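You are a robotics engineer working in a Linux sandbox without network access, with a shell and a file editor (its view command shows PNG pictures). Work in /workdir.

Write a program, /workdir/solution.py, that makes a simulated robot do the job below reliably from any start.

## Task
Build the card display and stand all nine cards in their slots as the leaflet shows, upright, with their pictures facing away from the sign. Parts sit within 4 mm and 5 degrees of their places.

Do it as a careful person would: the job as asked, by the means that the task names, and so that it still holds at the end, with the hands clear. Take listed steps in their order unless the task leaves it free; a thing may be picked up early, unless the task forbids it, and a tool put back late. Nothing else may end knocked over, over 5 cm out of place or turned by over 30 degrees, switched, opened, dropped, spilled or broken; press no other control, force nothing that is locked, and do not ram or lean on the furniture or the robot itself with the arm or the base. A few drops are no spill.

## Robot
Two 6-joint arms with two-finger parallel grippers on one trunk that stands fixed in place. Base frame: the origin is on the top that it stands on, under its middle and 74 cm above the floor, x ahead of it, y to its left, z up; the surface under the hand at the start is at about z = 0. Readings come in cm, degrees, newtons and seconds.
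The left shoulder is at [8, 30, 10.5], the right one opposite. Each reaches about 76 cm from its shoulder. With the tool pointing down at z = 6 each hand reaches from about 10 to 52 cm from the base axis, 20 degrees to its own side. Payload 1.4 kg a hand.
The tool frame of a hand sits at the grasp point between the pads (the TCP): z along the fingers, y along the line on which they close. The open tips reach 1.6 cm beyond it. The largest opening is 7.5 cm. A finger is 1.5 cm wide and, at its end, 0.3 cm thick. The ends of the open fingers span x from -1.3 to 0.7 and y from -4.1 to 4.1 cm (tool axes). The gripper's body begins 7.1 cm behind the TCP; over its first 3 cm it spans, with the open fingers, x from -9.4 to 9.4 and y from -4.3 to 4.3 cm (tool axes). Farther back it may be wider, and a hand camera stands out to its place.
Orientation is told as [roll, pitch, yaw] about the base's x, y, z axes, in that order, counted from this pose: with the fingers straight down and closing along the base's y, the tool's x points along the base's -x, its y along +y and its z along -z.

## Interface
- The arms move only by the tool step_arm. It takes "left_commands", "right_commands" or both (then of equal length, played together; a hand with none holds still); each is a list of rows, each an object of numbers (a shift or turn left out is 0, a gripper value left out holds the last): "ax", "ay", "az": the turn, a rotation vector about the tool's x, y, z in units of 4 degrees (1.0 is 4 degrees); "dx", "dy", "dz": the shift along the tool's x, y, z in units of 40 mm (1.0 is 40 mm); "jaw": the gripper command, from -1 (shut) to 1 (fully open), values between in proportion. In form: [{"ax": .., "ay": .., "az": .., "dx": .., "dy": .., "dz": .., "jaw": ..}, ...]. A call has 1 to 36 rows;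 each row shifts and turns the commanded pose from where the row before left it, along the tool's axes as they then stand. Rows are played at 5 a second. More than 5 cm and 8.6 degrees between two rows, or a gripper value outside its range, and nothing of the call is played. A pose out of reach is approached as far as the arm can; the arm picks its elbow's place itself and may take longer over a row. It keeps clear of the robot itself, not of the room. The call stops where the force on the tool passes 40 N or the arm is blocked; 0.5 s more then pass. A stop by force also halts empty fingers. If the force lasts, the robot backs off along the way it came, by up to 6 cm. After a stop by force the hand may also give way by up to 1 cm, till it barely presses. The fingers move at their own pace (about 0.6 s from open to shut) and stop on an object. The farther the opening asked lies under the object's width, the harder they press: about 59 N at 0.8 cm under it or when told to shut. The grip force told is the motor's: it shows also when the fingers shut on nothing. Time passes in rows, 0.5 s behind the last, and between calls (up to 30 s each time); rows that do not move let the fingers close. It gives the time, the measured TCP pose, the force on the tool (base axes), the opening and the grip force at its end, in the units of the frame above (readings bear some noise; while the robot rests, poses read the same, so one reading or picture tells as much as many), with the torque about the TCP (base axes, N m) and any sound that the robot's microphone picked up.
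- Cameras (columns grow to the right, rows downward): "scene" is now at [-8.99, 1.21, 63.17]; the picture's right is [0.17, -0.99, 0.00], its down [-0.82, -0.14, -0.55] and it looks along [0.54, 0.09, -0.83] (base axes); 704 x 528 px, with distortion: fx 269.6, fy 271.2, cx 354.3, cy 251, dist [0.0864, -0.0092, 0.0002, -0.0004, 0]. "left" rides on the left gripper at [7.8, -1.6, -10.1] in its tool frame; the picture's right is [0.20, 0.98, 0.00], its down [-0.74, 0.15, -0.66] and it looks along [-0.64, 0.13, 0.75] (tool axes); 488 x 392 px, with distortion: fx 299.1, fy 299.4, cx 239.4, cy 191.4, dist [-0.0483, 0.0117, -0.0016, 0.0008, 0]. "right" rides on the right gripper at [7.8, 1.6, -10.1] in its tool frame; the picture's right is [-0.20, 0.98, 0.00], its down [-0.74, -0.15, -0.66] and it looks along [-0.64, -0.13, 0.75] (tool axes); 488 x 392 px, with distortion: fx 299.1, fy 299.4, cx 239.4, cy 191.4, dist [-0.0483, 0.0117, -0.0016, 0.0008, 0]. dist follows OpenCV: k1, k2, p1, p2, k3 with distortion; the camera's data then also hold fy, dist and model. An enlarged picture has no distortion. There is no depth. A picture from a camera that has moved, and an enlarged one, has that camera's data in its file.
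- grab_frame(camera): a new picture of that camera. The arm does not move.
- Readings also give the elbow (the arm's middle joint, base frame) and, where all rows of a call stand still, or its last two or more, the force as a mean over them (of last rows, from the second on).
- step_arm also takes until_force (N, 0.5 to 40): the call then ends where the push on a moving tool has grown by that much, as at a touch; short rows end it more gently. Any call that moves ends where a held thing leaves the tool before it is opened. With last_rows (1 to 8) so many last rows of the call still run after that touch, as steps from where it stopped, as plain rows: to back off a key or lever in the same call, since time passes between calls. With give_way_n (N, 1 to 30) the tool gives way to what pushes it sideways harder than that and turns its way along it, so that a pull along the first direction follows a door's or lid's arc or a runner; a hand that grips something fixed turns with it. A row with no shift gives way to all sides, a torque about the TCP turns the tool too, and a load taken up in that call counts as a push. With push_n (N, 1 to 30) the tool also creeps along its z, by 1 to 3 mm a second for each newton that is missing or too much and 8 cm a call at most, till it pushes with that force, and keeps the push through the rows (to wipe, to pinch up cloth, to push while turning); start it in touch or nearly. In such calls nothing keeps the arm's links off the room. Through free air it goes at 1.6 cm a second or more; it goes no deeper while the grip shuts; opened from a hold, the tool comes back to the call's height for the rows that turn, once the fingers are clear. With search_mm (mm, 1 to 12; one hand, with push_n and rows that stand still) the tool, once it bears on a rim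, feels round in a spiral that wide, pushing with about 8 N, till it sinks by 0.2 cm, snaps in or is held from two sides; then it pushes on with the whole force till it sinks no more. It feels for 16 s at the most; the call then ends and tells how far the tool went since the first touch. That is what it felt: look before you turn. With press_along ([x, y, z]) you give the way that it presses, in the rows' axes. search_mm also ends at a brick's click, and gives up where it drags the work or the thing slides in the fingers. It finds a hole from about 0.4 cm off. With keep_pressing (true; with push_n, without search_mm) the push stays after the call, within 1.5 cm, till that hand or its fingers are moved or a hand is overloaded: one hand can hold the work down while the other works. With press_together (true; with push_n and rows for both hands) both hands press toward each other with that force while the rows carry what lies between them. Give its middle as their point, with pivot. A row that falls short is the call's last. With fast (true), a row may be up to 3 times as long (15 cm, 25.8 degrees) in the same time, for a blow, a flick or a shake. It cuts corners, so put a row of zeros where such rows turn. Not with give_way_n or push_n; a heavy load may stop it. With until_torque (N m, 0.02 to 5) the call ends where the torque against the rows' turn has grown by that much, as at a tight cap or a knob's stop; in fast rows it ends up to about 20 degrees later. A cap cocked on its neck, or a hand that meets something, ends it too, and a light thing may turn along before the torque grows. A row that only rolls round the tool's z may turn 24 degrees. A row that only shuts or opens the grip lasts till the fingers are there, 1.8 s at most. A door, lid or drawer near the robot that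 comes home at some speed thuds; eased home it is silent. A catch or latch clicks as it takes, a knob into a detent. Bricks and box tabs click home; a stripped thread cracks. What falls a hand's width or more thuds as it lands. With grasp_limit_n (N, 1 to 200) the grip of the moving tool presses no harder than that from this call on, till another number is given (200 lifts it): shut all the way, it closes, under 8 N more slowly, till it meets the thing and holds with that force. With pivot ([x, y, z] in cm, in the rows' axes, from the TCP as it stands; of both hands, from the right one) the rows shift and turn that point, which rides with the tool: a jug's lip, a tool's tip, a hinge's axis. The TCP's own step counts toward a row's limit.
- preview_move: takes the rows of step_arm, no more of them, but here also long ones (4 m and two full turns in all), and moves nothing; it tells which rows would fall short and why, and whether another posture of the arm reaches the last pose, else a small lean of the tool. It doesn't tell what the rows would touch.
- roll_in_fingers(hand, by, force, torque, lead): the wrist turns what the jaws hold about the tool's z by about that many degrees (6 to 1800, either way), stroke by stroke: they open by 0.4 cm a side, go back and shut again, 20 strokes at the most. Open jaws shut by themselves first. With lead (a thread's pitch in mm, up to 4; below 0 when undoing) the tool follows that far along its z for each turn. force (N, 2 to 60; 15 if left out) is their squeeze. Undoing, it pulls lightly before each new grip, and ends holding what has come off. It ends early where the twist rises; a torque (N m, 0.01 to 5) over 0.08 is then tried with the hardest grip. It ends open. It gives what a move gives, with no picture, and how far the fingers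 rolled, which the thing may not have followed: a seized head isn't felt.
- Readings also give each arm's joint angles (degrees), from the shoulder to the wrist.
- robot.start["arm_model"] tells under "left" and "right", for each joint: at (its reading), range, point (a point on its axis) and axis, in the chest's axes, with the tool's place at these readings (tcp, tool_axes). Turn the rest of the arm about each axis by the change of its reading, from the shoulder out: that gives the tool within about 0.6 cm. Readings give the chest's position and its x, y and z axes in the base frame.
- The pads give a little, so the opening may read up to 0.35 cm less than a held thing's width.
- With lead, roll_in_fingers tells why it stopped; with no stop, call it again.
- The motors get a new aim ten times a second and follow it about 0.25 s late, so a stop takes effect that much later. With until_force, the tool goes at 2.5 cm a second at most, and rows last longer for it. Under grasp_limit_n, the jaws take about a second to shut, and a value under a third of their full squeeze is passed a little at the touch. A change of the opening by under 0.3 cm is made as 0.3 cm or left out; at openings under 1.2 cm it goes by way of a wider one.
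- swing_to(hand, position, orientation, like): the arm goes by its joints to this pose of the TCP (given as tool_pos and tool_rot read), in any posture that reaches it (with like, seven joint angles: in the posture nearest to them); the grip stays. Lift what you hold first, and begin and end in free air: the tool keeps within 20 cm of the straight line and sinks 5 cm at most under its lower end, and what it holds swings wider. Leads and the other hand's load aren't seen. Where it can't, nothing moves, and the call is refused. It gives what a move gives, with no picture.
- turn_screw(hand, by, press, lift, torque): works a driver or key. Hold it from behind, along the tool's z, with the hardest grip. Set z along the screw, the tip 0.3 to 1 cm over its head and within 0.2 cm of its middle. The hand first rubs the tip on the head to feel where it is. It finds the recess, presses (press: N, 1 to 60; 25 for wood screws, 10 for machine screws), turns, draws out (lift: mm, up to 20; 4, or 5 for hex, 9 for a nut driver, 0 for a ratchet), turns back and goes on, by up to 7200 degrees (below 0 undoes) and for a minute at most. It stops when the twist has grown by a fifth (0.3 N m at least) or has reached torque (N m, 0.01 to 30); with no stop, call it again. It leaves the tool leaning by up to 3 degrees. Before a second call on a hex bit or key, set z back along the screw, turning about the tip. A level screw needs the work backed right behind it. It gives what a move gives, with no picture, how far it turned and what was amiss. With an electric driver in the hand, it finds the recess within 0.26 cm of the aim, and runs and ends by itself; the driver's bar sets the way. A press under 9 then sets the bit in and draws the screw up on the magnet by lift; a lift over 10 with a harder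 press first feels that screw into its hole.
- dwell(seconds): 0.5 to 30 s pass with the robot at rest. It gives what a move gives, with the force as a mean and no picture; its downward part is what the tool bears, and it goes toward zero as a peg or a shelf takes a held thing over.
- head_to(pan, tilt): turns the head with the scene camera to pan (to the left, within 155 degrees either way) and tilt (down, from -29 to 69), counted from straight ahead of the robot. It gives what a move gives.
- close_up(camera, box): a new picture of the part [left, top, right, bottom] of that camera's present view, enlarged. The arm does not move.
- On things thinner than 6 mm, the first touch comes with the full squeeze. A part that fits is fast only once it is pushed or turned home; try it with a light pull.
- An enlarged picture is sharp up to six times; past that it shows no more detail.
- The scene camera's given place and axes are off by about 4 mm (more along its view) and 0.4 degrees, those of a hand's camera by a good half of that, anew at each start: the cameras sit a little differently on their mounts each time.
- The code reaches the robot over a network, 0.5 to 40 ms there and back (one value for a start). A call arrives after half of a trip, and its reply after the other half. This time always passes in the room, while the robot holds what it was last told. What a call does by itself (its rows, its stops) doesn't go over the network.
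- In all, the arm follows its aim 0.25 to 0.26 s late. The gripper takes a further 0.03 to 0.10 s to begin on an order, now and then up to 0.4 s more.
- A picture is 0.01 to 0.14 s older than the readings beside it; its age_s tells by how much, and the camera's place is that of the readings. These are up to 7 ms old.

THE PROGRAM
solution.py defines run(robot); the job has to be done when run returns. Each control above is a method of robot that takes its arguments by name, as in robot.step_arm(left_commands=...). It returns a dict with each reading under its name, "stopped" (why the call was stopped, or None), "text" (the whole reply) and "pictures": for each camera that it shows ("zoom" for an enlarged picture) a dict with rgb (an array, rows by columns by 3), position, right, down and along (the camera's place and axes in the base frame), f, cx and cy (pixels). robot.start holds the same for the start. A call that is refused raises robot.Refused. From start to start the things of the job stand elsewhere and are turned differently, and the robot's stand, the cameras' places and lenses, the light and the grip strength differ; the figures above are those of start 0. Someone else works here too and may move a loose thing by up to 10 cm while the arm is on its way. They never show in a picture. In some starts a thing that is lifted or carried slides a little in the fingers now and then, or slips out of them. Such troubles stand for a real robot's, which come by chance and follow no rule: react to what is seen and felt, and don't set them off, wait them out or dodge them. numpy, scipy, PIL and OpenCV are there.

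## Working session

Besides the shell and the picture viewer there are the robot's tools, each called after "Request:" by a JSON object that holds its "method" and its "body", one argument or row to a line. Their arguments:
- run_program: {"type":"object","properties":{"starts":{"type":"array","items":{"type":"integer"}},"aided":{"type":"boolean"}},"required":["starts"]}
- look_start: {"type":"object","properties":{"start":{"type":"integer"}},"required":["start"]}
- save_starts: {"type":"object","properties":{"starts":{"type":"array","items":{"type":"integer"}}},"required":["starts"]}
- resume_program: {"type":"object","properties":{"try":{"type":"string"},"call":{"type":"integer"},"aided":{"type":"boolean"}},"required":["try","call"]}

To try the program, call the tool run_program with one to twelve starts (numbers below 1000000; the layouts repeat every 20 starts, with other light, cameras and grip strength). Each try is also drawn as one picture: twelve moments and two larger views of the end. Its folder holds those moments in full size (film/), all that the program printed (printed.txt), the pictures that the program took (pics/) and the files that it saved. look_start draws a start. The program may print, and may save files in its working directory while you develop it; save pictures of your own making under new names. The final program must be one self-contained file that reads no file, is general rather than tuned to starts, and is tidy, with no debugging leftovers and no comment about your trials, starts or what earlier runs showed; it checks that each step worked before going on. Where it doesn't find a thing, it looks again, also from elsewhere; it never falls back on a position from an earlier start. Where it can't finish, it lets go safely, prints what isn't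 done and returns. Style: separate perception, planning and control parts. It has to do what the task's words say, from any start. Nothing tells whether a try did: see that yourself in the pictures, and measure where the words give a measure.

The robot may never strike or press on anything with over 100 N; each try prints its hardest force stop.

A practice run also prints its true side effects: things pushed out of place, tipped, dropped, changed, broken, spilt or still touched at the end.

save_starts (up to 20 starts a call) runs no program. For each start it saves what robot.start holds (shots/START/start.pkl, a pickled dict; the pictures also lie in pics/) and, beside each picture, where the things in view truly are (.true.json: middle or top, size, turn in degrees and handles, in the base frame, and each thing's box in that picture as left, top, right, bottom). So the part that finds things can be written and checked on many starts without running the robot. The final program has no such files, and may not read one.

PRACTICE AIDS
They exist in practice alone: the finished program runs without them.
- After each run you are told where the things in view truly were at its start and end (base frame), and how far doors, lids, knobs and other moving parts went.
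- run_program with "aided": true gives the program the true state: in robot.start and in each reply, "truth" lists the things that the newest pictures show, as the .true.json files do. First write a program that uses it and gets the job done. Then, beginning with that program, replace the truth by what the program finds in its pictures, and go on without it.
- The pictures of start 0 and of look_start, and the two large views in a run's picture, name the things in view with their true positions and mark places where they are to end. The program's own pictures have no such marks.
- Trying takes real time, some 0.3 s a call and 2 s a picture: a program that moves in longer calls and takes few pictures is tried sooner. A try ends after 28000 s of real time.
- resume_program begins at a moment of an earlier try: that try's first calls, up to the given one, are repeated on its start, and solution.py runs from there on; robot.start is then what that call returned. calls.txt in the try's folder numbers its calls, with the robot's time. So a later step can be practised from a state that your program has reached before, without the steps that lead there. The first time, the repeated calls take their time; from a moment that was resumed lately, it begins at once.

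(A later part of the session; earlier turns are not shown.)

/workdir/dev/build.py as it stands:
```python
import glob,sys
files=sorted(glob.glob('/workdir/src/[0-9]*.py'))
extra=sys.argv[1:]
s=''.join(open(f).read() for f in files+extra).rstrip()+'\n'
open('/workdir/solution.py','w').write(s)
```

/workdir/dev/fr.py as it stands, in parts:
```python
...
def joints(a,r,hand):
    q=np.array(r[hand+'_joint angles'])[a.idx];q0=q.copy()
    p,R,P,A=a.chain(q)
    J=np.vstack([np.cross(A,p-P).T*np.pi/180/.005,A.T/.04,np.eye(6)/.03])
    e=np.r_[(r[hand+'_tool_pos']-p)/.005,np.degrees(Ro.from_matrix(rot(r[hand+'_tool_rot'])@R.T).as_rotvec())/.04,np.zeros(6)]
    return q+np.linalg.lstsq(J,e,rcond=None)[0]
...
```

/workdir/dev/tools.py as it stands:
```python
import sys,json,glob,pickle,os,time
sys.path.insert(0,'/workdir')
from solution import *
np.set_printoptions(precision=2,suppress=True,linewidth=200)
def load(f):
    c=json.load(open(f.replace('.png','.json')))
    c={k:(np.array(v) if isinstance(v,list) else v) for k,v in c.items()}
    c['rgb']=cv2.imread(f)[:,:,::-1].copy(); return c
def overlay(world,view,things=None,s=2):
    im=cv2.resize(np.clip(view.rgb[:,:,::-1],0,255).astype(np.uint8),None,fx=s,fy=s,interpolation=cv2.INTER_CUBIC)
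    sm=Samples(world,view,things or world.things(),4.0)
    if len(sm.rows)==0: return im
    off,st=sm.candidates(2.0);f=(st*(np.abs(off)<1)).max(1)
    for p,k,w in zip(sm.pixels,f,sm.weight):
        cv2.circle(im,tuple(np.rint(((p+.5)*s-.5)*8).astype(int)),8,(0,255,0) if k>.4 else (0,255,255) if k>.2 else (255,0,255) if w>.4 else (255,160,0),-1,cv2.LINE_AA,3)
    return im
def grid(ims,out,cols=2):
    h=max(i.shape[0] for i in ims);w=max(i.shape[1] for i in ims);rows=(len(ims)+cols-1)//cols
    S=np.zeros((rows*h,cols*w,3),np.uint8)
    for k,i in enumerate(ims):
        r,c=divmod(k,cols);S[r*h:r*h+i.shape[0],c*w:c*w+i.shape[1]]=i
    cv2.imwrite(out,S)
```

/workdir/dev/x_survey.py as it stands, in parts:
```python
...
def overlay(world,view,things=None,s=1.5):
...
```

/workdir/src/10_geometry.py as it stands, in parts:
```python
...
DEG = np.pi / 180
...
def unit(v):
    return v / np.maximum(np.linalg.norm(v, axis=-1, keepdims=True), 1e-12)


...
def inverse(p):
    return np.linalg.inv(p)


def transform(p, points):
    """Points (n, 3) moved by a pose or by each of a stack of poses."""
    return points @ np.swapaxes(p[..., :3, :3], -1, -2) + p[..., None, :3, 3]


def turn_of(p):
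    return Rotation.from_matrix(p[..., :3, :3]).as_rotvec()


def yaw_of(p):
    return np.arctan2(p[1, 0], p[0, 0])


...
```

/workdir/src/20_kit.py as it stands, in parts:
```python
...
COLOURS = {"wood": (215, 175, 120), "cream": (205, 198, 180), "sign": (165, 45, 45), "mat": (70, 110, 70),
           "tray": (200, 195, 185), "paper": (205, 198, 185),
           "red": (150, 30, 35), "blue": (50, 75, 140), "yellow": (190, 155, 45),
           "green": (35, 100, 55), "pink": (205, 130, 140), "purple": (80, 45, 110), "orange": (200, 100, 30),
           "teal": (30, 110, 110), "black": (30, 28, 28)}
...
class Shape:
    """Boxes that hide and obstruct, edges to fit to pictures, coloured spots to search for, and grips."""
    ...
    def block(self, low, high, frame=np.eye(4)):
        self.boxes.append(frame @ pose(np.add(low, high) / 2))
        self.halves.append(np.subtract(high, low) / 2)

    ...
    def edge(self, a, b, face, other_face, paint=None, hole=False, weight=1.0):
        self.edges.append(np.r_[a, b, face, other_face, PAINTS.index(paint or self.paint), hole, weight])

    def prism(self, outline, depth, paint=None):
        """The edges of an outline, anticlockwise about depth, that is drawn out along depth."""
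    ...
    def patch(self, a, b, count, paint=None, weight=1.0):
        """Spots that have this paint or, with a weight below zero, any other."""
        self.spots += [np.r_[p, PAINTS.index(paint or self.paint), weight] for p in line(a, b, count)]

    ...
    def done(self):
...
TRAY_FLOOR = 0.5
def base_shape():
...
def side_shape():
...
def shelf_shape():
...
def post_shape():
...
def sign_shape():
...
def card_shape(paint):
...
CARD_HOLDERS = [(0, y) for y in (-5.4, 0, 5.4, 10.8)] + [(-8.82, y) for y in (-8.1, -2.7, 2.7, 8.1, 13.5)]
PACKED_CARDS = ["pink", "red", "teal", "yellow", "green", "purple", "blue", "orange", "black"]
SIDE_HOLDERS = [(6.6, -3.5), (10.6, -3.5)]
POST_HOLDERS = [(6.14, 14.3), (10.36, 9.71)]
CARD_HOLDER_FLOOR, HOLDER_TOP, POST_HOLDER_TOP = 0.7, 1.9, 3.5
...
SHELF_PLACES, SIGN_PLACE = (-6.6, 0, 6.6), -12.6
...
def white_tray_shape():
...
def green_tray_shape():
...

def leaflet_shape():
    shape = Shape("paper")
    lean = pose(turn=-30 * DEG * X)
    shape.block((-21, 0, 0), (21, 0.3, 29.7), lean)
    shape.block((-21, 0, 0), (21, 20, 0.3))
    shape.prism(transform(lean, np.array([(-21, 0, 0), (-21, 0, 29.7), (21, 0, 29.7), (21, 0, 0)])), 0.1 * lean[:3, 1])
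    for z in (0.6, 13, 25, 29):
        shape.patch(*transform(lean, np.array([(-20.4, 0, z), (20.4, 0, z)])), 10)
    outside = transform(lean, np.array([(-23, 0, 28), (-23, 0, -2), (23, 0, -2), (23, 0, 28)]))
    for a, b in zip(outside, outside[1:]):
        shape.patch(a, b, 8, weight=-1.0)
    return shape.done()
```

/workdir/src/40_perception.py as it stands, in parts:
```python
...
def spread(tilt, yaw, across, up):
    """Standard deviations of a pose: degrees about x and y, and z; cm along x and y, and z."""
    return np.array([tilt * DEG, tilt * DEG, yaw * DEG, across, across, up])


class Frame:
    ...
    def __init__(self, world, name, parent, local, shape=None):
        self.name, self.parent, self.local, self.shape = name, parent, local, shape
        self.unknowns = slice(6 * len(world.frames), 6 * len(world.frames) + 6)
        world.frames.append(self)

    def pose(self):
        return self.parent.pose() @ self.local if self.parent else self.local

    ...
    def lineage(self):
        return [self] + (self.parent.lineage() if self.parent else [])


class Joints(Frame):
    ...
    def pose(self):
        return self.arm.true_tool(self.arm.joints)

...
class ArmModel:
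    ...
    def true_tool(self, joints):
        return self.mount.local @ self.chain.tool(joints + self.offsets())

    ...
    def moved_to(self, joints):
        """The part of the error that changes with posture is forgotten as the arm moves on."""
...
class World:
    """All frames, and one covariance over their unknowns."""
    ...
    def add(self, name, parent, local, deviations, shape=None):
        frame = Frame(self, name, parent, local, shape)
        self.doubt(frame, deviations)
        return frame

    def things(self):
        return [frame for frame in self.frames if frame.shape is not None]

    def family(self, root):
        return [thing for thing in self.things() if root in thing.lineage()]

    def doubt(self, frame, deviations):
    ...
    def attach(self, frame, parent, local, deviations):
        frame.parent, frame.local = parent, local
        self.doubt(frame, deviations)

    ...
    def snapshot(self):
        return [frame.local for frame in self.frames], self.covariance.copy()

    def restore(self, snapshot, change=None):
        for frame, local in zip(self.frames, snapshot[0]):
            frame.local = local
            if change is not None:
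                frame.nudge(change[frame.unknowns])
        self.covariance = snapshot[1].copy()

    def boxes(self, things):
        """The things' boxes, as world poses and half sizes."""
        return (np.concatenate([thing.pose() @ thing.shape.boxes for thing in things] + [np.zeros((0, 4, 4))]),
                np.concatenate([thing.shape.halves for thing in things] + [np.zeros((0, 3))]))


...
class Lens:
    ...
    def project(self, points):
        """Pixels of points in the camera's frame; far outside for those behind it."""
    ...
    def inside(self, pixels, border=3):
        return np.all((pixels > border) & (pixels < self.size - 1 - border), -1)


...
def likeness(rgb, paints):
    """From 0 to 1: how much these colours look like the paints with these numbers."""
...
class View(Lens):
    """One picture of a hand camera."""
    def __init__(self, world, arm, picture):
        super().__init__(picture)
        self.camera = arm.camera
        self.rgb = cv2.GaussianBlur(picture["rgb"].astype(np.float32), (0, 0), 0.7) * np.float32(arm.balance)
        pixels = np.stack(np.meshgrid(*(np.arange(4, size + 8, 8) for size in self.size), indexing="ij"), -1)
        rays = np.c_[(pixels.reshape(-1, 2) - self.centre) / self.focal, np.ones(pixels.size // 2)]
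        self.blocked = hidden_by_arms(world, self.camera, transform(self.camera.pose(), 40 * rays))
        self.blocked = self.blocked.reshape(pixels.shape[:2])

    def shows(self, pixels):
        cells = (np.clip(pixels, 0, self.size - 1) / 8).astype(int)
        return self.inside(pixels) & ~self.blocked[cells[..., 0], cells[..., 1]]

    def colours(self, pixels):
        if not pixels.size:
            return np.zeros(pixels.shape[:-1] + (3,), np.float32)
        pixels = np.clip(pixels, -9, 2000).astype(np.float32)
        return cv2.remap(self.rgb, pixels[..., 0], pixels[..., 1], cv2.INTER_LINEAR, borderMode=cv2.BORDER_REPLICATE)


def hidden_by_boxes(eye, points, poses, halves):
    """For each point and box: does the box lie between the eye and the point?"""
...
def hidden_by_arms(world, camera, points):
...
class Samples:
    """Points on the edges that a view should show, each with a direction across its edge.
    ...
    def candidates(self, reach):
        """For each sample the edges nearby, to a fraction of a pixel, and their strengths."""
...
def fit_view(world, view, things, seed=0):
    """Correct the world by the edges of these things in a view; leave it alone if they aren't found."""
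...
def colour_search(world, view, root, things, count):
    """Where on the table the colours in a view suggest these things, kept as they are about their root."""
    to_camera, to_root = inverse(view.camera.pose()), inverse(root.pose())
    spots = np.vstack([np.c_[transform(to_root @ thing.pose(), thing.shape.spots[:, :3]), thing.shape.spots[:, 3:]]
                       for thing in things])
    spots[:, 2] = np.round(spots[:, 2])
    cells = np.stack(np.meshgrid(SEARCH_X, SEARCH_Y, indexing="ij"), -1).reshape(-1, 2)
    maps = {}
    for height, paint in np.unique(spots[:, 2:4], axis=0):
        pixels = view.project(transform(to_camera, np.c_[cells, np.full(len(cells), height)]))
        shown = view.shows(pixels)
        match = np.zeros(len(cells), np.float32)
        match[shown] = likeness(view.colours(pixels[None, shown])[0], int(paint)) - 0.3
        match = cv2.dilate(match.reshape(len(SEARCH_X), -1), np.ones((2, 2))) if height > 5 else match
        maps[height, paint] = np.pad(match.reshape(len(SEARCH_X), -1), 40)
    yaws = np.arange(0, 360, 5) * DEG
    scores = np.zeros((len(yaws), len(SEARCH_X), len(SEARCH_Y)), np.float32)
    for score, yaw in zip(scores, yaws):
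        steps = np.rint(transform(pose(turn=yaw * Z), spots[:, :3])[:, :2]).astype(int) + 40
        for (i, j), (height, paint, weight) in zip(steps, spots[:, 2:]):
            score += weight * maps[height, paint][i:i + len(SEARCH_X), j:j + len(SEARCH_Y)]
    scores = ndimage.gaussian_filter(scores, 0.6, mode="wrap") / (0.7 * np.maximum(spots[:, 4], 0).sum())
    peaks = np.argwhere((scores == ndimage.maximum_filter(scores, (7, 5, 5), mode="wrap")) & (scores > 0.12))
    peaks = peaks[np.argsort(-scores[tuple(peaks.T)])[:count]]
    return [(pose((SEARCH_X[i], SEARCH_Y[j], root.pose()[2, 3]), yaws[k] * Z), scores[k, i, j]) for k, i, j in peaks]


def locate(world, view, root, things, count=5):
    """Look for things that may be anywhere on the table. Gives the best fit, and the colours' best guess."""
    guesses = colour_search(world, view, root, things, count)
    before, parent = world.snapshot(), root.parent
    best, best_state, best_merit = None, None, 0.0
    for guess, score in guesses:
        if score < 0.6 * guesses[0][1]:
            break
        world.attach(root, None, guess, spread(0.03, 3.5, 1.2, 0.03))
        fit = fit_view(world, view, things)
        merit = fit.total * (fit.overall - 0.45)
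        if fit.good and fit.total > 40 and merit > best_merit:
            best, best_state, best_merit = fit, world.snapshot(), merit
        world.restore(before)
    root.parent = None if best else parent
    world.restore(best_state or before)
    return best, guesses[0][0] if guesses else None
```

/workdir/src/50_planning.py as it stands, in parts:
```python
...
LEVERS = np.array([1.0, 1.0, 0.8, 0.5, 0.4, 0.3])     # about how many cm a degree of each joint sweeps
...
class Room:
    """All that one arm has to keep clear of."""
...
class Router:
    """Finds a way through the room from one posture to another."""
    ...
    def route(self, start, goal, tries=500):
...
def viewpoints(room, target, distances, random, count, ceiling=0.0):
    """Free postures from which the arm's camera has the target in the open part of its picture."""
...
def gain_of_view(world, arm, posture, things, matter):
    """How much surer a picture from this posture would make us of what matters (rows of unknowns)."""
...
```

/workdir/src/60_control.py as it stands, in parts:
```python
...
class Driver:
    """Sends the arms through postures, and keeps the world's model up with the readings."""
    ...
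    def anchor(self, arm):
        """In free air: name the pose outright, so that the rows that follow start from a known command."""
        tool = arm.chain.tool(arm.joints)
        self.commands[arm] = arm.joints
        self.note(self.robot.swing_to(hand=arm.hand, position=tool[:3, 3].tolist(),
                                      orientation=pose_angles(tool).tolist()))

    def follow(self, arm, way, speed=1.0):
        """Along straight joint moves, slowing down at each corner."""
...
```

```bash
cd /workdir && python3 dev/build.py && cat > dev/t4.py <<'E'
from lay import *
def kit(w):
    sp=spread(.3,.3,.03,.02);far=pose([500,0,0])
    base=w.add('base',None,far,sp,base_shape())
    tray=w.add('tray',None,far,sp,white_tray_shape())
    for (x,y),c in zip(CARD_HOLDERS,PACKED_CARDS): w.add(c,tray,pose([x,y,.7]),sp,card_shape(c))
    for (x,y) in SIDE_HOLDERS: w.add('side',tray,pose([x,y,.5]),sp,side_shape())
    for (x,y) in POST_HOLDERS: w.add('post',tray,pose([x,y,.5]),sp,post_shape())
    mat=w.add('mat',None,far,sp,green_tray_shape())
    for y in SHELF_PLACES: w.add('shelf',mat,pose([0,y,.5]),spread(.05,.3,.05,.02),shelf_shape())
    w.add('sign',mat,pose([0,SIGN_PLACE,.5]),spread(.05,.3,.05,.02),sign_shape())
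    leaf=w.add('leaflet',None,far,sp,leaflet_shape())
    return base,tray,mat,leaf
if __name__=='__main__':
  for run in sys.argv[1:]:
    start,log=pickle.load(open(f'/workdir/runs/{run}/log.pkl','rb'))
    w=World(start);G=kit(w);found=set();ims=[]
    for i,(hand,st,p) in enumerate(log):
        for h,(q,o) in st.items(): w.arms[h].moved_to(q)
        a=w.arms[hand];v=View(w,a,p);t=time.time();o=''
        for g in G:
            if g in found:
                r=fit_view(w,v,w.family(g));o+=' %s %d %.2f%s|'%(g.name,r.total,r.overall,'' if r.good else ' X')
            elif g is G[0] or i>1:
                gs=colour_search(w,v,g,w.family(g),3)
                r,_=locate(w,v,g,w.family(g))
                o+=' %s? %s'%(g.name,['%.2f'%s for _,s in gs])
                if r: found.add(g);o+=' FOUND %d %.2f %s %.0f'%(r.total,r.overall,g.local[:2,3],yaw_of(g.local)/DEG)
                o+='|'
        print(i,hand[0],o,'%.1f'%(time.time()-t))
        ims.append(overlay(w,v,s=1))
    print([(g.name,g.local[:2,3],round(yaw_of(g.local)/DEG,1)) for g in G],[a.zeros.local for a in w.arms.values()])
    grid(ims[:8],'/workdir/view/a.png',4)
E
cd dev && python3 t4.py 012_start0 012_start13 012_start27 012_start2
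```

```text
0 r  base? ['0.78', '0.78', '0.65'] FOUND 204 0.98 [45.8  -6.84] -122| 1.0
1 r  base 178 0.97| 0.1
2 r  base 130 0.98| tray? ['0.19', '0.18', '0.18']| mat? ['0.42', '0.42', '0.41'] FOUND 481 1.00 [ 71.14 -33.01] -127| leaflet? ['0.49', '0.47', '0.46']| 3.6
3 r  base 0 0.00 X| tray? ['0.12']| mat 145 0.98| leaflet? ['0.62', '0.56', '0.53']| 1.4
4 r  base 148 0.97| tray? ['0.28', '0.23', '0.23'] FOUND 434 0.61 [24.98 15.01] 135| mat 5 1.00 X| leaflet? ['0.40', '0.39', '0.39']| 2.1
5 r  base 159 0.93| tray 31 0.73| mat 356 0.97| leaflet? ['0.61', '0.59', '0.59']| 0.7
6 r  base 10 0.50 X| tray 0 0.00 X| mat 307 0.88| leaflet? ['0.55', '0.53', '0.53'] FOUND 51 0.57 [ 49.38 -46.17] -50| 0.8
7 l  base 148 0.96| tray 254 0.55| mat 288 0.92| leaflet 0 0.00 X| 0.3
8 l  base 196 0.90| tray 255 0.66| mat 247 1.00| leaflet 0 0.00 X| 0.2
[('base', array([46.4 , -6.87]), np.float64(-121.8)), ('tray', array([25.15, 14.83]), np.float64(136.1)), ('mat', array([ 72.26, -32.16]), np.float64(-126.0)), ('leaflet', array([ 49.66, -46.21]), np.float64(-49.5))] [array([ 0.31, -0.71, -0.26, -1.57,  1.53, -0.84]), array([ 0.8 ,  0.25, -0.39,  0.49, -0.38,  1.44])]
0 r  base? ['0.84', '0.84', '0.63'] FOUND 196 0.98 [47.13 -8.48] -157| 1.0
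1 r  base 181 0.98| 0.1
2 r  base 122 0.99| tray? ['0.22', '0.14', '0.13']| mat? ['0.40', '0.36', '0.35'] FOUND 471 0.95 [ 70.69 -31.79] -140| leaflet? ['0.47', '0.41', '0.41'] FOUND 58 0.62 [ 47.9  -42.29] -65| 3.0
3 r  base 0 0.00 X| tray? []| mat 0 0.00 X| leaflet 66 0.30 X| 0.6
4 r  base 68 0.74| tray? ['0.49', '0.25', '0.24'] FOUND 479 0.68 [26.47 15.95] 134| mat 0 0.00 X| leaflet 0 0.00 X| 0.8
5 r  base 188 0.98| tray 324 0.67| mat 32 0.99| leaflet 31 0.17 X| 0.2
6 r  base 4 0.19 X| tray 0 0.00 X| mat 0 0.00 X| leaflet 50 0.27 X| 0.1
7 l  base 183 0.98| tray 331 0.56| mat 293 0.95| leaflet 0 0.00 X| 0.3
8 l  base 190 0.96| tray 287 0.67| mat 74 0.92| leaflet 0 0.00 X| 0.1
[('base', array([45.99, -6.6 ]), np.float64(-154.9)), ('tray', array([26.02, 16.24]), np.float64(134.1)), ('mat', array([ 70.34, -30.16]), np.float64(-139.3)), ('leaflet', array([ 47.87, -42.05]), np.float64(-64.3))] [array([-0.75,  0.08,  0.06,  1.37,  0.26, -1.44]), array([ 0.1 , -0.81,  0.58,  3.85,  0.95, -1.04])]
0 r  base? ['0.83', '0.83', '0.66'] FOUND 197 0.94 [45.79 -5.45] 59| 1.0
1 r  base 164 0.94| 0.1
2 r  base 115 1.00| tray? ['0.18', '0.17', '0.16']| mat? ['0.43', '0.42', '0.42'] FOUND 484 0.94 [ 70.11 -33.16] -136| leaflet? ['0.52', '0.46', '0.44']| 3.4
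3 r  base 0 0.00 X| tray? ['0.12']| mat 172 0.95| leaflet? ['0.60', '0.55', '0.55']| 1.5
4 r  base 143 0.93| tray? ['0.25', '0.23', '0.22'] FOUND 434 0.59 [24.85 15.64] 135| mat 6 1.00 X| leaflet? ['0.42', '0.42', '0.41']| 2.2
5 r  base 142 0.82| tray 143 0.57| mat 435 0.97| leaflet? ['0.48', '0.45', '0.45']| 0.8
6 r  base 0 0.00 X| tray 0 0.00 X| mat 0 0.00 X| leaflet? ['0.59', '0.49', '0.48']| 0.7
7 l  base 214 0.85| tray 258 0.65| mat 208 1.00| leaflet? ['0.51', '0.49', '0.48']| 0.9
8 l  base 194 0.82| tray 221 0.70| mat 285 1.00| leaflet? ['0.49', '0.47', '0.46']| 0.8
[('base', array([45.71, -5.57]), np.float64(58.5)), ('tray', array([24.79, 15.6 ]), np.float64(134.9)), ('mat', array([ 69.94, -33.2 ]), np.float64(-135.7)), ('leaflet', array([500.,   0.]), np.float64(0.0))] [array([ 0.49, -0.39, -0.03, -1.02,  0.7 , -4.73]), array([ 0.27, -0.06,  0.08, -0.01,  1.42, -0.18])]
0 r  base? ['0.74', '0.74', '0.53'] FOUND 222 0.98 [ 42.09 -10.29] 139| 1.0
1 r  base 208 0.98| 0.1
2 r  base 121 0.99| tray? ['0.17', '0.12']| mat? ['0.41', '0.29', '0.29'] FOUND 499 0.93 [ 68.94 -30.91] -140| leaflet? ['0.48', '0.44', '0.42']| 3.0
3 r  base 0 0.00 X| tray? []| mat 120 0.87| leaflet? ['0.60', '0.53', '0.53']| 1.2
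4 r  base 163 0.97| tray? ['0.30', '0.23', '0.23'] FOUND 430 0.65 [24.57 15.12] 135| mat 14 1.00| leaflet? ['0.54', '0.52', '0.41']| 2.1
5 r  base 190 0.86| tray 17 0.77| mat 399 0.94| leaflet? ['0.70', '0.69', '0.66']| 0.7
6 r  base 0 0.00 X| tray 0 0.00 X| mat 0 0.00 X| leaflet? ['0.55', '0.51', '0.51']| 0.8
7 l  base 192 0.96| tray 261 0.68| mat 171 0.92| leaflet? ['0.51', '0.51', '0.50'] FOUND 61 0.61 [66.35 -3.35] 44| 0.9
8 l  base 151 1.00| tray 264 0.61| mat 111 0.91| leaflet 29 0.19 X| 0.2
[('base', array([ 41.91, -10.32]), np.float64(138.9)), ('tray', array([24.68, 15.25]), np.float64(134.6)), ('mat', array([ 69.16, -30.9 ]), np.float64(-140.2)), ('leaflet', array([66.33, -3.33]), np.float64(44.5))] [array([ 0.1 ,  0.39,  0.03,  0.3 ,  2.52, -0.94]), array([ 0.03,  0.48, -0.59,  1.26,  0.92, -1.63])]
```

View /workdir/view/a.png

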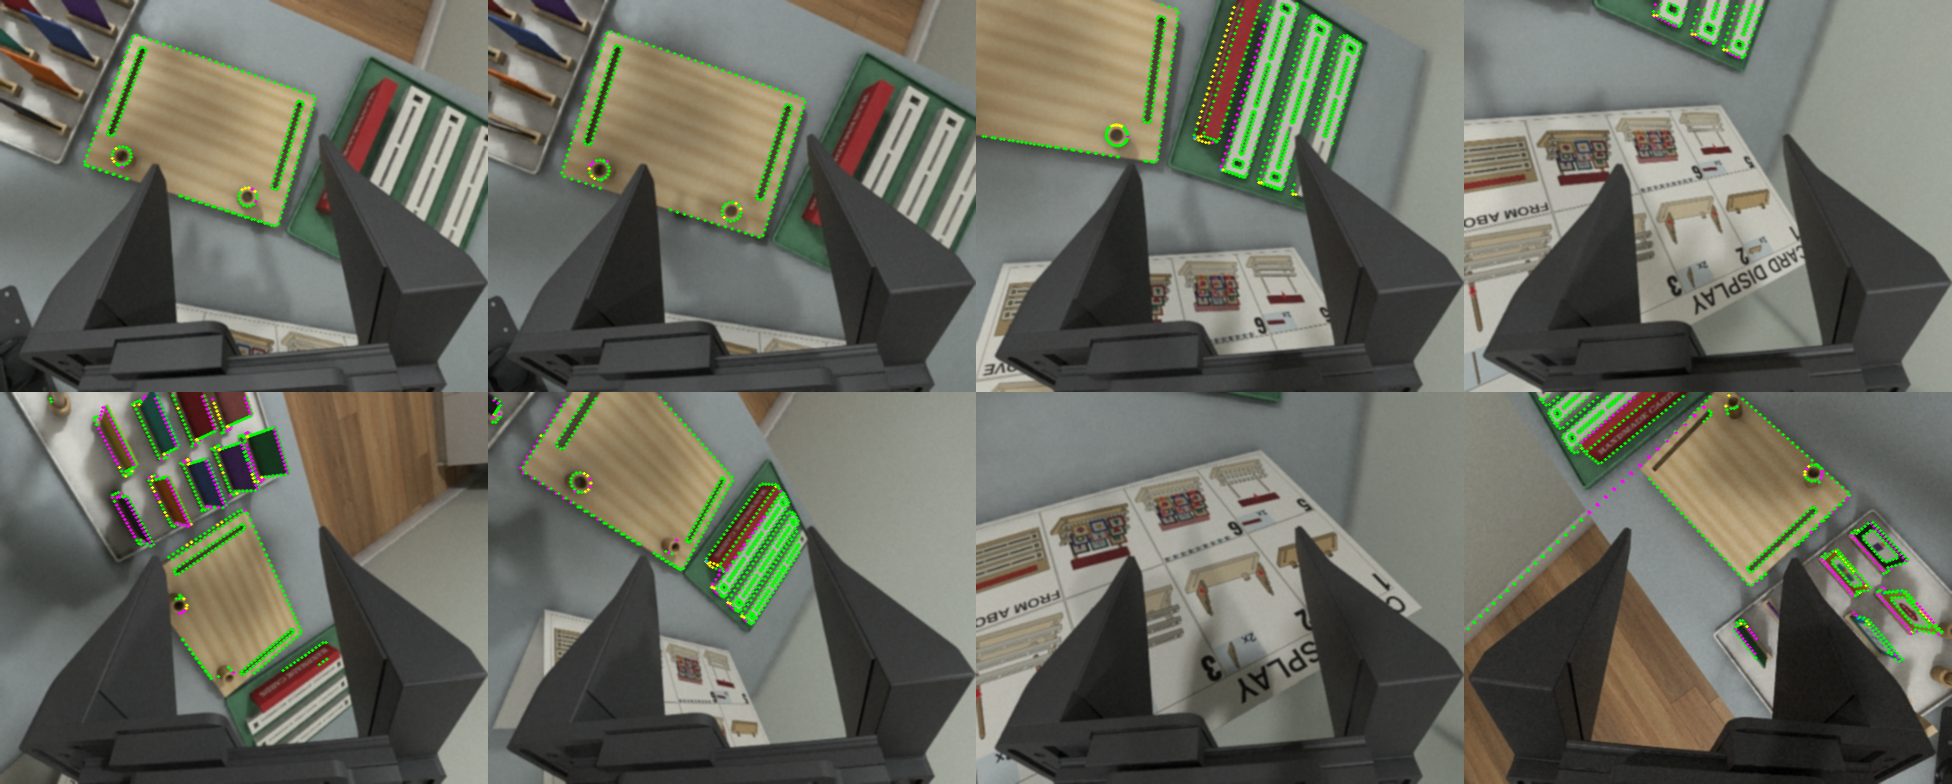

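```bash
cd /workdir/dev && cat > t5.py <<'E'
from t4 import *
ims=[]
for run in ('012_start2','012_start0','012_start27','012_start13'):
    start,log=pickle.load(open(f'/workdir/runs/{run}/log.pkl','rb'))
    w=World(start);G=kit(w);found=set();V=[]
    for i,(hand,st,p) in enumerate(log[:7]):
        for h,(q,o) in st.items(): w.arms[h].moved_to(q)
        a=w.arms[hand];v=View(w,a,p)
        for g in G[:3]:
            if g in found: fit_view(w,v,w.family(g))
            elif (g is G[0] or i>1) and locate(w,v,g,w.family(g))[0]: found.add(g)
        V.append((a.joints,v))
    L=G[3];best=(0,None)
    for x in(42,46,50,54):
      for y in(-50,-46,-42,-38):
        S=w.snapshot();w.attach(L,None,pose([x,y,0],[0,0,140*DEG]),spread(.3,4,2,.03));m=0
        for k in(3,6,5,2):
            a.joints=V[k][0];r=fit_view(w,V[k][1],[L]);m+=r.total*r.overall*r.good
        if m>best[0]:best=(m,L.local)
        w.restore(S)
    L.local=best[1];print(run,best[0],L.local[:2,3],yaw_of(L.local)/DEG)
    s=12;xs=np.arange(-23*s,23*s)/s;zs=np.arange(31*s,-2*s,-1)/s
    Pp=np.stack(np.broadcast_arrays(xs[None],0,zs[:,None]),-1).reshape(-1,3)
    acc=np.zeros((len(zs),len(xs),3));n=np.zeros((len(zs),len(xs),1))
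    for k in(5,3,6):
        a.joints=V[k][0];v=V[k][1];px=v.project(transform(inverse(a.camera.pose())@L.local@pose(turn=-30*DEG*X),Pp)).reshape(len(zs),len(xs),2)
        m=v.shows(px);acc[m]=v.colours(px)[m]
    im=acc[:,:,::-1].astype(np.uint8).copy()
    for x in range(-20,21,5):
        for z in range(0,31,5): cv2.circle(im,((x+23)*s,(31-z)*s),2,(255,0,0),-1)
    ims.append(im)
grid(ims,'/workdir/view/a.png',2)
E
python3 t5.py
```

```text
012_start2 176.0 [ 40.15 -38.62] 144.33021692191377
012_start0 98.0 [ 48.84 -45.63] 130.3515091499977
012_start27 241.5446780025959 [ 49.53 -41.45] 133.02270697875744
012_start13 57.76542121171951 [ 55.45 -47.05] 133.70249051685252
```

View /workdir/view/a.png

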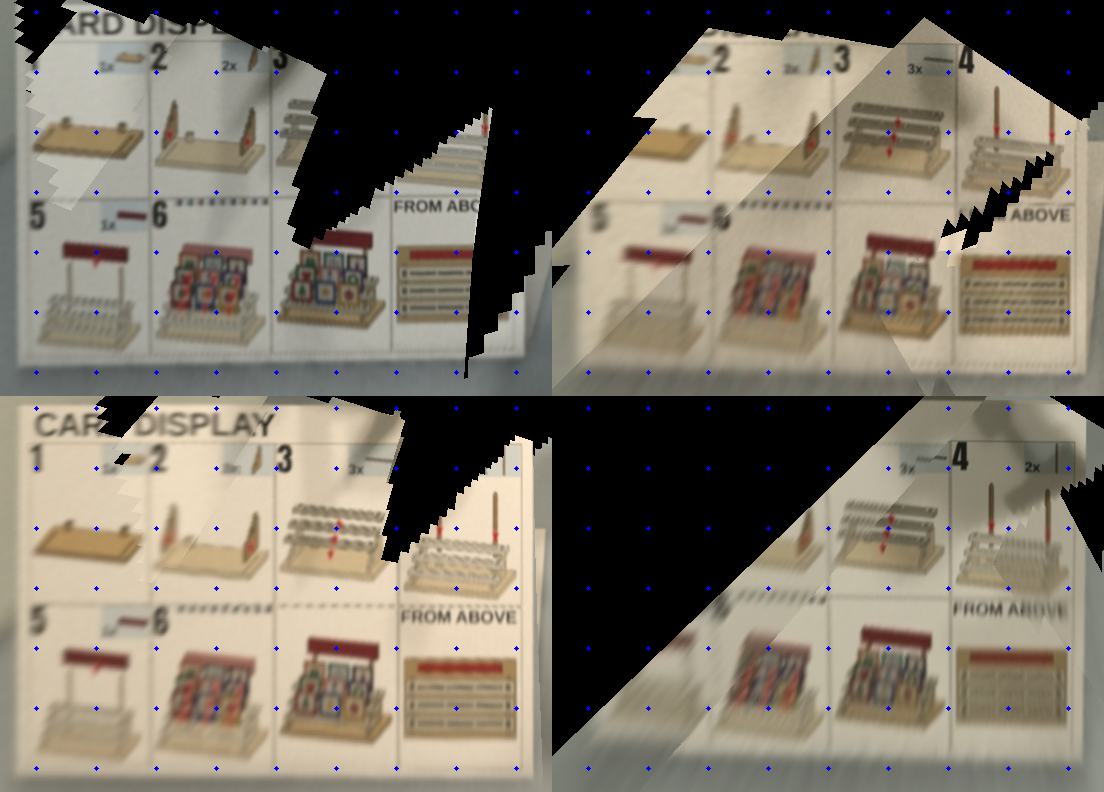

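```bash
cd /workdir && python3 - <<'E'
p='src/20_kit.py';s=open(p).read()
i=s.index('def leaflet_shape')
s=s[:i]+'''def leaflet_shape():
    """The leaflet is only in the way; it is known by the red signs and wooden bases drawn on it."""
    shape = Shape("paper")
    lean = pose(turn=-30 * DEG * X)
    shape.block((-21.8, -0.5, 0), (21.8, 0.8, 30.8), lean)
    shape.block((-21.8, 0, 0), (21.8, 20, 0.5))
    shape.prism(transform(lean, np.array([(-21, 0, 0), (-21, 0, 29.7), (21, 0, 29.7), (21, 0, 0)])), 0.1 * lean[:3, 1])
    for paint, x, z, half in (("ink", -14.7, 9.5, 2.2), ("ink", 5.7, 10.3, 2.2), ("ink", 15.2, 8.7, 3.0),
                              ("wood", -15.3, 18.6, 3.0), ("wood", 5, 3.8, 2.5), ("wood", 15.2, 3.4, 3.5)):
        for rise, weight in ((0, 1.0), (3.0 if z > 5 else -2.6, -0.8)):
            shape.patch(*transform(lean, np.array([(x - half, 0, z + rise), (x + half, 0, z + rise)])), 4, paint, weight)
    return shape.done()
'''
s=s.replace('"paper": (205, 198, 185),','"paper": (205, 198, 185), "ink": (125, 60, 55),')
open(p,'w').write(s)
p='src/40_perception.py';s=open(p).read()
s=s.replace('''        self.name, self.parent, self.local, self.shape = name, parent, local, shape
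''','''        self.name, self.parent, self.local, self.shape = name, parent, local, shape
        self.known = True
''')
s=s.replace('''        return [frame for frame in self.frames if frame.shape is not None]

    def family(self, root):
        return [thing for thing in self.things() if root in thing.lineage()]
''','''        return [frame for frame in self.frames if frame.shape and all(member.known for member in frame.lineage())]

    def family(self, root):
        return [frame for frame in self.frames if frame.shape and frame.known | (frame is root) and root in frame.lineage()]
''')
s=s.replace('''    before, parent = world.snapshot(), root.parent
''','''    before, parent, known = world.snapshot(), root.parent, root.known
    root.known = True
''')
s=s.replace('''    root.parent = None if best else parent
''','''    root.parent, root.known = (None, True) if best else (parent, known)
''')
s=s.replace('''def locate(world, view, root, things, count=5):
    """Look for things that may be anywhere on the table. Gives the best fit, and the colours' best guess."""
    guesses''','''def locate(world, view, root, count=4):
    """Look for a thing that may be anywhere on the table. Gives the best fit, and the colours' best guess."""
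    things = world.family(root)
    guesses''')
open(p,'w').write(s)
E
python3 dev/build.py; cat > dev/t5.py <<'E'
from t4 import *
for run in ('012_start2','012_start0','012_start27','012_start13'):
    start,log=pickle.load(open(f'/workdir/runs/{run}/log.pkl','rb'))
    w=World(start);G=kit(w)
    for g in G:g.known=False
    for i,(hand,st,p) in enumerate(log[:7]):
        for h,(q,o) in st.items(): w.arms[h].moved_to(q)
        a=w.arms[hand];v=View(w,a,p)
        for g in G[:3]:
            if g.known: fit_view(w,v,w.family(g))
            elif (g is G[0] or i>1): locate(w,v,g)
        print(run,i,[(p[:2,3].tolist(),round(yaw_of(p)/DEG),round(float(s),2)) for p,s in colour_search(w,v,G[3],[G[3]],3)])
E
cd dev; python3 t5.py
```

```text
012_start2 0 [([61.0, 1.0], -45, 0.32), ([79.0, -21.0], -5, 0.27), ([78.0, -25.0], -20, 0.25)]
012_start2 1 [([60.0, 0.0], -40, 0.27), ([59.0, -11.0], -110, 0.19), ([77.0, -21.0], -10, 0.18)]
012_start2 2 [([62.0, -11.0], -130, 0.23), ([43.0, -35.0], -125, 0.19), ([45.0, -22.0], -155, 0.16)]
012_start2 3 [([40.0, -39.0], 145, 0.52), ([57.0, -50.0], 145, 0.27), ([36.0, -45.0], 170, 0.26)]
012_start2 4 [([37.0, 25.0], -45, 0.33), ([38.0, 8.0], -135, 0.29), ([49.0, 10.0], 0, 0.29)]
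012_start2 5 [([52.0, -16.0], -150, 0.24), ([49.0, -18.0], -150, 0.24), ([44.0, -23.0], -45, 0.23)]
012_start2 6 [([40.0, -39.0], 145, 0.4), ([57.0, -49.0], 150, 0.23), ([35.0, -34.0], 140, 0.19)]
012_start0 0 [([55.0, -21.0], -35, 0.25), ([61.0, 1.0], -45, 0.22), ([34.0, -18.0], -30, 0.18)]
012_start0 1 [([61.0, -1.0], -40, 0.21), ([55.0, -19.0], -35, 0.19), ([68.0, -6.0], -45, 0.18)]
012_start0 2 [([50.0, -28.0], -40, 0.22), ([29.0, -15.0], -30, 0.18), ([62.0, -42.0], -60, 0.18)]
012_start0 3 [([48.0, -46.0], 130, 0.5), ([61.0, -60.0], 130, 0.29), ([55.0, -53.0], 135, 0.25)]
012_start0 4 [([40.0, 5.0], -125, 0.31), ([45.0, 14.0], -120, 0.29), ([37.0, 26.0], -50, 0.24)]
012_start0 5 [([56.0, -11.0], -105, 0.26), ([41.0, -34.0], -130, 0.23), ([55.0, -17.0], -30, 0.23)]
012_start0 6 [([70.0, -22.0], -135, 0.16), ([55.0, -50.0], 140, 0.15), ([67.0, -25.0], -135, 0.15)]
012_start27 0 [([58.0, -19.0], -25, 0.23), ([60.0, 1.0], -40, 0.2), ([54.0, -28.0], -120, 0.19)]
012_start27 1 [([57.0, -19.0], -30, 0.24), ([61.0, -14.0], -120, 0.18), ([53.0, -29.0], -115, 0.18)]
012_start27 2 [([44.0, -33.0], -130, 0.27), ([50.0, -42.0], 125, 0.2), ([57.0, -47.0], 140, 0.2)]
012_start27 3 [([50.0, -41.0], 135, 0.54), ([44.0, -33.0], 135, 0.28), ([58.0, -45.0], 150, 0.25)]
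012_start27 4 [([41.0, 8.0], -125, 0.27), ([43.0, 13.0], -120, 0.26), ([29.0, 1.0], -75, 0.22)]
012_start27 5 [([57.0, -20.0], -25, 0.24), ([50.0, -25.0], -60, 0.2), ([65.0, -10.0], -130, 0.18)]
012_start27 6 [([51.0, -41.0], 135, 0.44), ([45.0, -33.0], 135, 0.28), ([45.0, -46.0], -40, 0.22)]
012_start13 0 [([62.0, -2.0], -40, 0.26), ([80.0, -23.0], -5, 0.2), ([58.0, -15.0], 10, 0.2)]
012_start13 1 [([64.0, -3.0], -40, 0.23), ([80.0, -21.0], -5, 0.22), ([81.0, -18.0], 5, 0.21)]
012_start13 2 [([49.0, -28.0], -40, 0.21), ([61.0, -13.0], -125, 0.2), ([54.0, -8.0], 155, 0.19)]
012_start13 3 [([47.0, -55.0], -30, 0.15)]
012_start13 4 [([44.0, 22.0], 25, 0.38), ([50.0, 26.0], 10, 0.34), ([56.0, 25.0], 30, 0.31)]
012_start13 5 [([59.0, -18.0], -15, 0.23), ([49.0, -23.0], -60, 0.18), ([50.0, -26.0], -65, 0.18)]
012_start13 6 [([56.0, -46.0], 145, 0.21), ([35.0, -40.0], -40, 0.18), ([37.0, -36.0], 155, 0.18)]
```

```bash
cd /workdir && python3 - <<'E'
p='src/40_perception.py';s=open(p).read()
s=s.replace('''        self.blocked = hidden_by_arms(world, self.camera, transform(self.camera.pose(), 40 * rays))
        self.blocked = self.blocked.reshape(pixels.shape[:2])

    def shows(self, pixels):
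        cells = (np.clip(pixels, 0, self.size - 1) / 8).astype(int)
        return self.inside(pixels) & ~self.blocked[cells[..., 0], cells[..., 1]]
''','''        self.rays, self.cells = rays, pixels.shape[:2]
        self.blocked = hidden_by_arms(world, self.camera, transform(self.camera.pose(), 40 * rays)).reshape(self.cells)

    def covered_by(self, world, things):
        camera, (poses, halves) = self.camera.pose(), world.boxes(things)
        far = transform(camera, 200 * self.rays)
        return hidden_by_boxes(camera[:3, 3], far, poses, halves + 0.3).any(1).reshape(self.cells)

    def shows(self, pixels, covered=False):
        cells = (np.clip(pixels, 0, self.size - 1) / 8).astype(int)
        return self.inside(pixels) & ~(self.blocked | covered)[cells[..., 0], cells[..., 1]]
''')
s=s.replace('''    maps = {}
    for height, paint in np.unique(spots[:, 2:4], axis=0):''','''    others = [thing for thing in world.things() if thing not in things]
    covered = {paint: view.covered_by(world, [thing for thing in others
                                              if likeness(np.array(COLOURS[thing.shape.paint]), int(paint)) > 0.03])
               for paint in np.unique(spots[:, 3])}
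    maps = {}
    for height, paint in np.unique(spots[:, 2:4], axis=0):''')
s=s.replace("shown = view.shows(pixels)\n","shown = view.shows(pixels, covered[paint])\n")
open(p,'w').write(s)
p='src/20_kit.py';s=open(p).read()
s=s.replace('''        for rise, weight in ((0, 1.0), (3.0 if z > 5''','''        for rise in (-0.65, 0.65) * (paint == "ink"):
            ends = transform(lean, np.array([(x - half, -0.6, z + rise), (x + half, -0.6, z + rise)]))
            shape.edge(*ends, -lean[:3, 1], lean[:3, 2] * np.sign(rise), paint, hole=2, weight=0.0)
        for rise, weight in ((0, 1.0), (3.0 if z > 5''') if 0 else s
open(p,'w').write(s)
E
cat > src/70_task.py <<'E'


# ======================================================================================
# The task
# ======================================================================================

class Trouble(Exception):
    """A step did not work."""


RAISED = np.array([0.0, -15.0, 80.0, 40.0, 90.0, 0.0])       # well above everything on the table
TALLEST = 27.0
SCAN_POINTS = sorted(itertools.product((45, 65, 25), (-12, -42, 18)), key=lambda p: abs(p[0] - 45) + abs(p[1] + 12))


class Bench:
    """The things on the table, and the looking that keeps them known."""

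    def __init__(self, robot):
        self.world = world = World(robot.start)
        self.driver = Driver(robot, world)
        self.left, self.right = world.arms["left"], world.arms["right"]
        self.random = np.random.default_rng(0)
        self.base, self.white_tray, self.green_tray, self.leaflet = self.roots = [
            world.add(name, None, np.eye(4), np.zeros(6), shape)
            for name, shape in (("base", base_shape()), ("white tray", white_tray_shape()),
                                ("green tray", green_tray_shape()), ("leaflet", leaflet_shape()))]
        for root in self.roots:
            root.known = False
        held, lying = spread(0.5, 0.4, 0.04, 0.02), spread(0.05, 0.5, 0.15, 0.02)
        self.sides = [world.add("side", self.white_tray, pose((*place, TRAY_FLOOR)), held, side_shape())
                      for place in SIDE_HOLDERS]
        self.posts = [world.add("post", self.white_tray, pose((*place, TRAY_FLOOR)), held, post_shape())
                      for place in POST_HOLDERS]
        self.cards = [world.add(paint + " card", self.white_tray, pose((*place, CARD_HOLDER_FLOOR)), held, card_shape(paint))
                      for place, paint in zip(CARD_HOLDERS, PACKED_CARDS)]
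        self.shelves = [world.add("shelf", self.green_tray, pose((0, y, TRAY_FLOOR)), lying, shelf_shape())
                        for y in SHELF_PLACES]
        self.sign = world.add("sign", self.green_tray, pose((0, SIGN_PLACE, TRAY_FLOOR)), lying, sign_shape())

    def other(self, arm):
        return self.left if arm is self.right else self.right

    def load(self, arm):
        """Points on what the arm carries, in its tool's frame."""
        carried = [transform(thing.local, thing.shape.skin) for thing in self.world.things() if thing.parent is arm.tool]
        return np.vstack(carried) if carried else None

    def go(self, arm, posture, speed=1.0):
        way = Router(Room(self.world, arm), arm.opening, self.load(arm)).route(arm.joints, posture)
        if way is None:
            raise Trouble(f"the {arm.hand} arm finds no way")
        stopped = self.driver.follow(arm, way[1:], speed)
        if stopped:
            raise Trouble(f"the {arm.hand} arm was stopped: {stopped}")

    def look(self, arm, box=None):
        """Take a picture, and fit all that is known to it."""
        view = View(self.world, arm, self.driver.picture(arm, box))
        fits = {root: fit_view(self.world, view, self.world.family(root)) for root in self.roots if root.known}
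        return view, fits

    def look_from_above(self, arm, point):
        options = viewpoints(Room(self.world, arm), np.r_[point, 2.0], (32, 55), self.random, 40, TALLEST)
        if not len(options):
            return None
        back = unit((arm.true_tool(options) @ arm.camera.local)[:, :3, 3] - np.r_[point, 2.0])
        self.go(arm, options[np.argmax(back[:, 2] - 0.002 * np.linalg.norm((options - arm.joints) * LEVERS, axis=1)
                                       + self.random.uniform(0, 0.15, len(options)))])
        return self.look(arm)[0]

    def survey(self):
        """Raise the arms, then find the base, the trays and the leaflet from high above."""
        for arm in self.world.arms.values():
            self.driver.follow(arm, [(RAISED + arm.joints) / 2 - (0, 0, 0, 0, 0, 0), RAISED])
            self.driver.anchor(arm)
        for arm in (self.right, self.left, self.right):
            for point in SCAN_POINTS:
                view = self.look_from_above(arm, point)
                for root in self.roots:
                    if view and not root.known and (root is self.base or self.base.known):
                        locate(self.world, view, root)
                if all(root.known for root in self.roots):
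                    return
            self.go(arm, RAISED)
        raise Trouble("not found: " + ", ".join(root.name for root in self.roots if not root.known))

    def look_for(self, arm, point, matter, distances, things=None, ceiling=0.0, room=None):
        """Go where a picture tells most about what matters."""
        options = viewpoints(room or Room(self.world, arm), point, distances, self.random, 14, ceiling)
        gains = [gain_of_view(self.world, arm, option, things or self.world.things(), matter)
                 - 0.002 * np.linalg.norm((option - arm.joints) * LEVERS) for option in options]
        if gains:
            self.go(arm, options[np.argmax(gains)])
        return bool(gains)

    def calibrate(self, arm, points):
        """Learn the errors of the arm's readings from pictures out of many postures."""
        every = np.eye(len(self.world.covariance))
        matter = np.vstack([every[arm.zeros.unknowns] / 0.05, every[arm.mount.unknowns] / spread(0.03, 0.03, 0.03, 0.03)[:, None],
                            every[arm.camera.unknowns] / spread(0.03, 0.03, 0.02, 0.02)[:, None]])
        for count, point in enumerate(points):
            if self.look_for(arm, point, matter, (18, 50), ceiling=(TALLEST, 22, 14, 8)[min(count, 3)]):
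                self.look(arm)
E
cat > dev/x_common.py <<'E'


import pickle, time, os, sys
np.set_printoptions(precision=2, suppress=True, linewidth=220)
_log=open('log.txt','w',buffering=1) if os.path.basename(os.path.dirname(os.getcwd()))=='runs' else sys.stdout
def say(*a): print(*a,file=_log)
def overlay(world,view,things=None,s=1.5):
    im=cv2.resize(np.clip(view.rgb[:,:,::-1],0,255).astype(np.uint8),None,fx=s,fy=s,interpolation=cv2.INTER_CUBIC)
    things=things or world.things()
    if not things: return im
    sm=Samples(world,view,things,4.0)
    if len(sm.rows)==0: return im
    off,st=sm.candidates(2.0);f=(st*(np.abs(off)<1)).max(1)
    for p,k,w in zip(sm.pixels,f,sm.weight):
        cv2.circle(im,tuple(np.rint(((p+.5)*s-.5)*8).astype(int)),6,(0,255,0) if k>.4 else (0,255,255) if k>.2 else (255,0,255) if w>.4 else (255,160,0),-1,cv2.LINE_AA,3)
    return im
def state_of(b):
    w=b.world
    return dict(frames=[(f.name,w.frames.index(f.parent) if f.parent else None,f.local.copy(),f.known) for f in w.frames],cov=w.covariance.copy(),
                arms={h:(a.joints.copy(),a.opening,a.balance.copy(),b.driver.commands[a].copy(),a.given_camera) for h,a in w.arms.items()})
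def set_state(b,s):
    w=b.world
    for f,(n,p,l,k) in zip(w.frames,s['frames']): f.name,f.parent,f.local,f.known=n,(None if p is None else w.frames[p]),l,k
    w.covariance=s['cov'].copy()
    for h,a in w.arms.items(): a.joints,a.opening,a.balance,b.driver.commands[a],a.given_camera=s['arms'][h]
class Counted:
    def __init__(s,robot): s._r,s.n,s.start,s.Refused=robot,0,robot.start,robot.Refused
    def __getattr__(s,name):
        def call(**k):
            r=getattr(s._r,name)(**k); s.n+=1; return r
        return call
_look=Bench.look
def look(self,arm,*a,**k):
    os.makedirs('looks',exist_ok=True)
    pic=self.driver.picture; keep={}
    def picture(*a,**k):
        p=pic(*a,**k); keep['p']=p; keep['s']=state_of(self); return p
    self.driver.picture=picture
    r=_look(self,arm,*a,**k); self.driver.picture=pic
    n=self.driver.robot.n
    p=dict(keep['p']); p['rgb']=cv2.imencode('.png',p['rgb'])[1]
    s1=state_of(self); s1['cov']=None; keep['s']['cov']=keep['s']['cov'].astype(np.float32)
    pickle.dump((arm.hand,keep['s'],s1,p),open('looks/%03d.pkl'%n,'wb'))
    say('  [%d] look'%n,arm.hand,' '.join('%s %d/%.2f%s'%(g.name,f.total,f.overall,'' if f.good else 'X') for g,f in r[1].items() if f.total>5))
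    return r
Bench.look=look
def checkpoint(b,name):
    pickle.dump((b.driver.robot.n,state_of(b)),open('cp_%s.pkl'%name,'wb')); say('checkpoint',name,b.driver.robot.n)
def begin(robot,resume=None):
    robot=Counted(robot)
    if resume:
        run,name=resume
        robot.start=pickle.load(open(f'/workdir/runs/{run}/start.pkl','rb'))
    pickle.dump(robot.start,open('start.pkl','wb'))
    b=Bench(robot)
    if resume:
        robot.n,s=pickle.load(open(f'/workdir/runs/{run}/cp_{name}.pkl','rb')); set_state(b,s)
    return b
def report(b):
    say([(g.name,g.local[:2,3],round(yaw_of(g.local)/DEG,1)) for g in b.roots])
    for a in b.world.arms.values(): say(a.hand,a.zeros.local,a.mount.local[:3,3],turn_of(a.mount.local)/DEG,(inverse(a.given_camera)@a.camera.local)[:3,3],np.sqrt(np.diag(b.world.covariance))[a.camera.unknowns][3:])
E
cat > dev/x_meas.py <<'E'

def closeup(b,arm,point,dist,zoom,prefer):
    o=viewpoints(Room(b.world,arm),point,dist,b.random,200)
    if not len(o): say('no view',point); return
    back=unit((arm.true_tool(o)@arm.camera.local)[:,:3,3]-point)
    b.go(arm,o[np.argmax(back@unit(np.array(prefer,float)))]); b.look(arm)
    u,v=arm.lens.project(transform(inverse(arm.camera.pose()),point[None]))[0]
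    w,h=244/zoom,196/zoom; u=np.clip(u,w,488-w); v=np.clip(v,h,392-h)
    say('closeup',point); b.look(arm,[int(u-w),int(v-h),int(u+w),int(v+h)])
def run(robot):
    b=begin(robot); b.survey(); report(b)
    at=lambda f,*p:transform(f.pose(),np.array([p or (0,0,0)],float))[0]
    way=lambda f,*p:f.pose()[:3,:3]@np.array(p,float)
    b.calibrate(b.right,[at(f) for f in (b.base,b.green_tray,b.base,b.white_tray,b.base,b.green_tray,b.base,b.base)]); b.go(b.right,RAISED)
    b.calibrate(b.left,[at(f) for f in (b.base,b.base,b.white_tray,b.base,b.green_tray,b.white_tray,b.base,b.base)]); b.go(b.left,RAISED)
    report(b); checkpoint(b,'cal')
    R,L=b.right,b.left
    closeup(b,R,at(b.shelves[1],-7.3,0,1.6),(14,22),3,(0,0,1))
    closeup(b,R,at(b.shelves[1],-10,0,1.6),(14,22),4,way(b.shelves[1],0,-.6,1))
    closeup(b,R,at(b.base,-8.5,7.6,5),(14,22),4,(0,0,1))
    closeup(b,R,at(b.green_tray,0,-3,0),(35,45),1.3,(0,0,1))
    closeup(b,R,at(b.white_tray,0,3,0),(35,50),1.2,(0,0,1))
    closeup(b,R,at(b.white_tray,-8.8,13.5,1.5),(14,25),2.5,way(b.white_tray,-.5,.5,1))
    closeup(b,R,at(b.white_tray,8,12,2),(18,30),2.5,way(b.white_tray,-.5,.5,1))
    b.go(R,RAISED)
    closeup(b,L,at(b.white_tray,8.6,-4,2),(18,30),2,way(b.white_tray,0,-1,1))
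    closeup(b,L,at(b.leaflet,0,7,13),(40,70),1.5,way(b.leaflet,0,-1,.5))
    b.go(L,RAISED); checkpoint(b,'end')
E
python3 dev/build.py dev/x_common.py dev/x_meas.py
```

```text
(no output)
```

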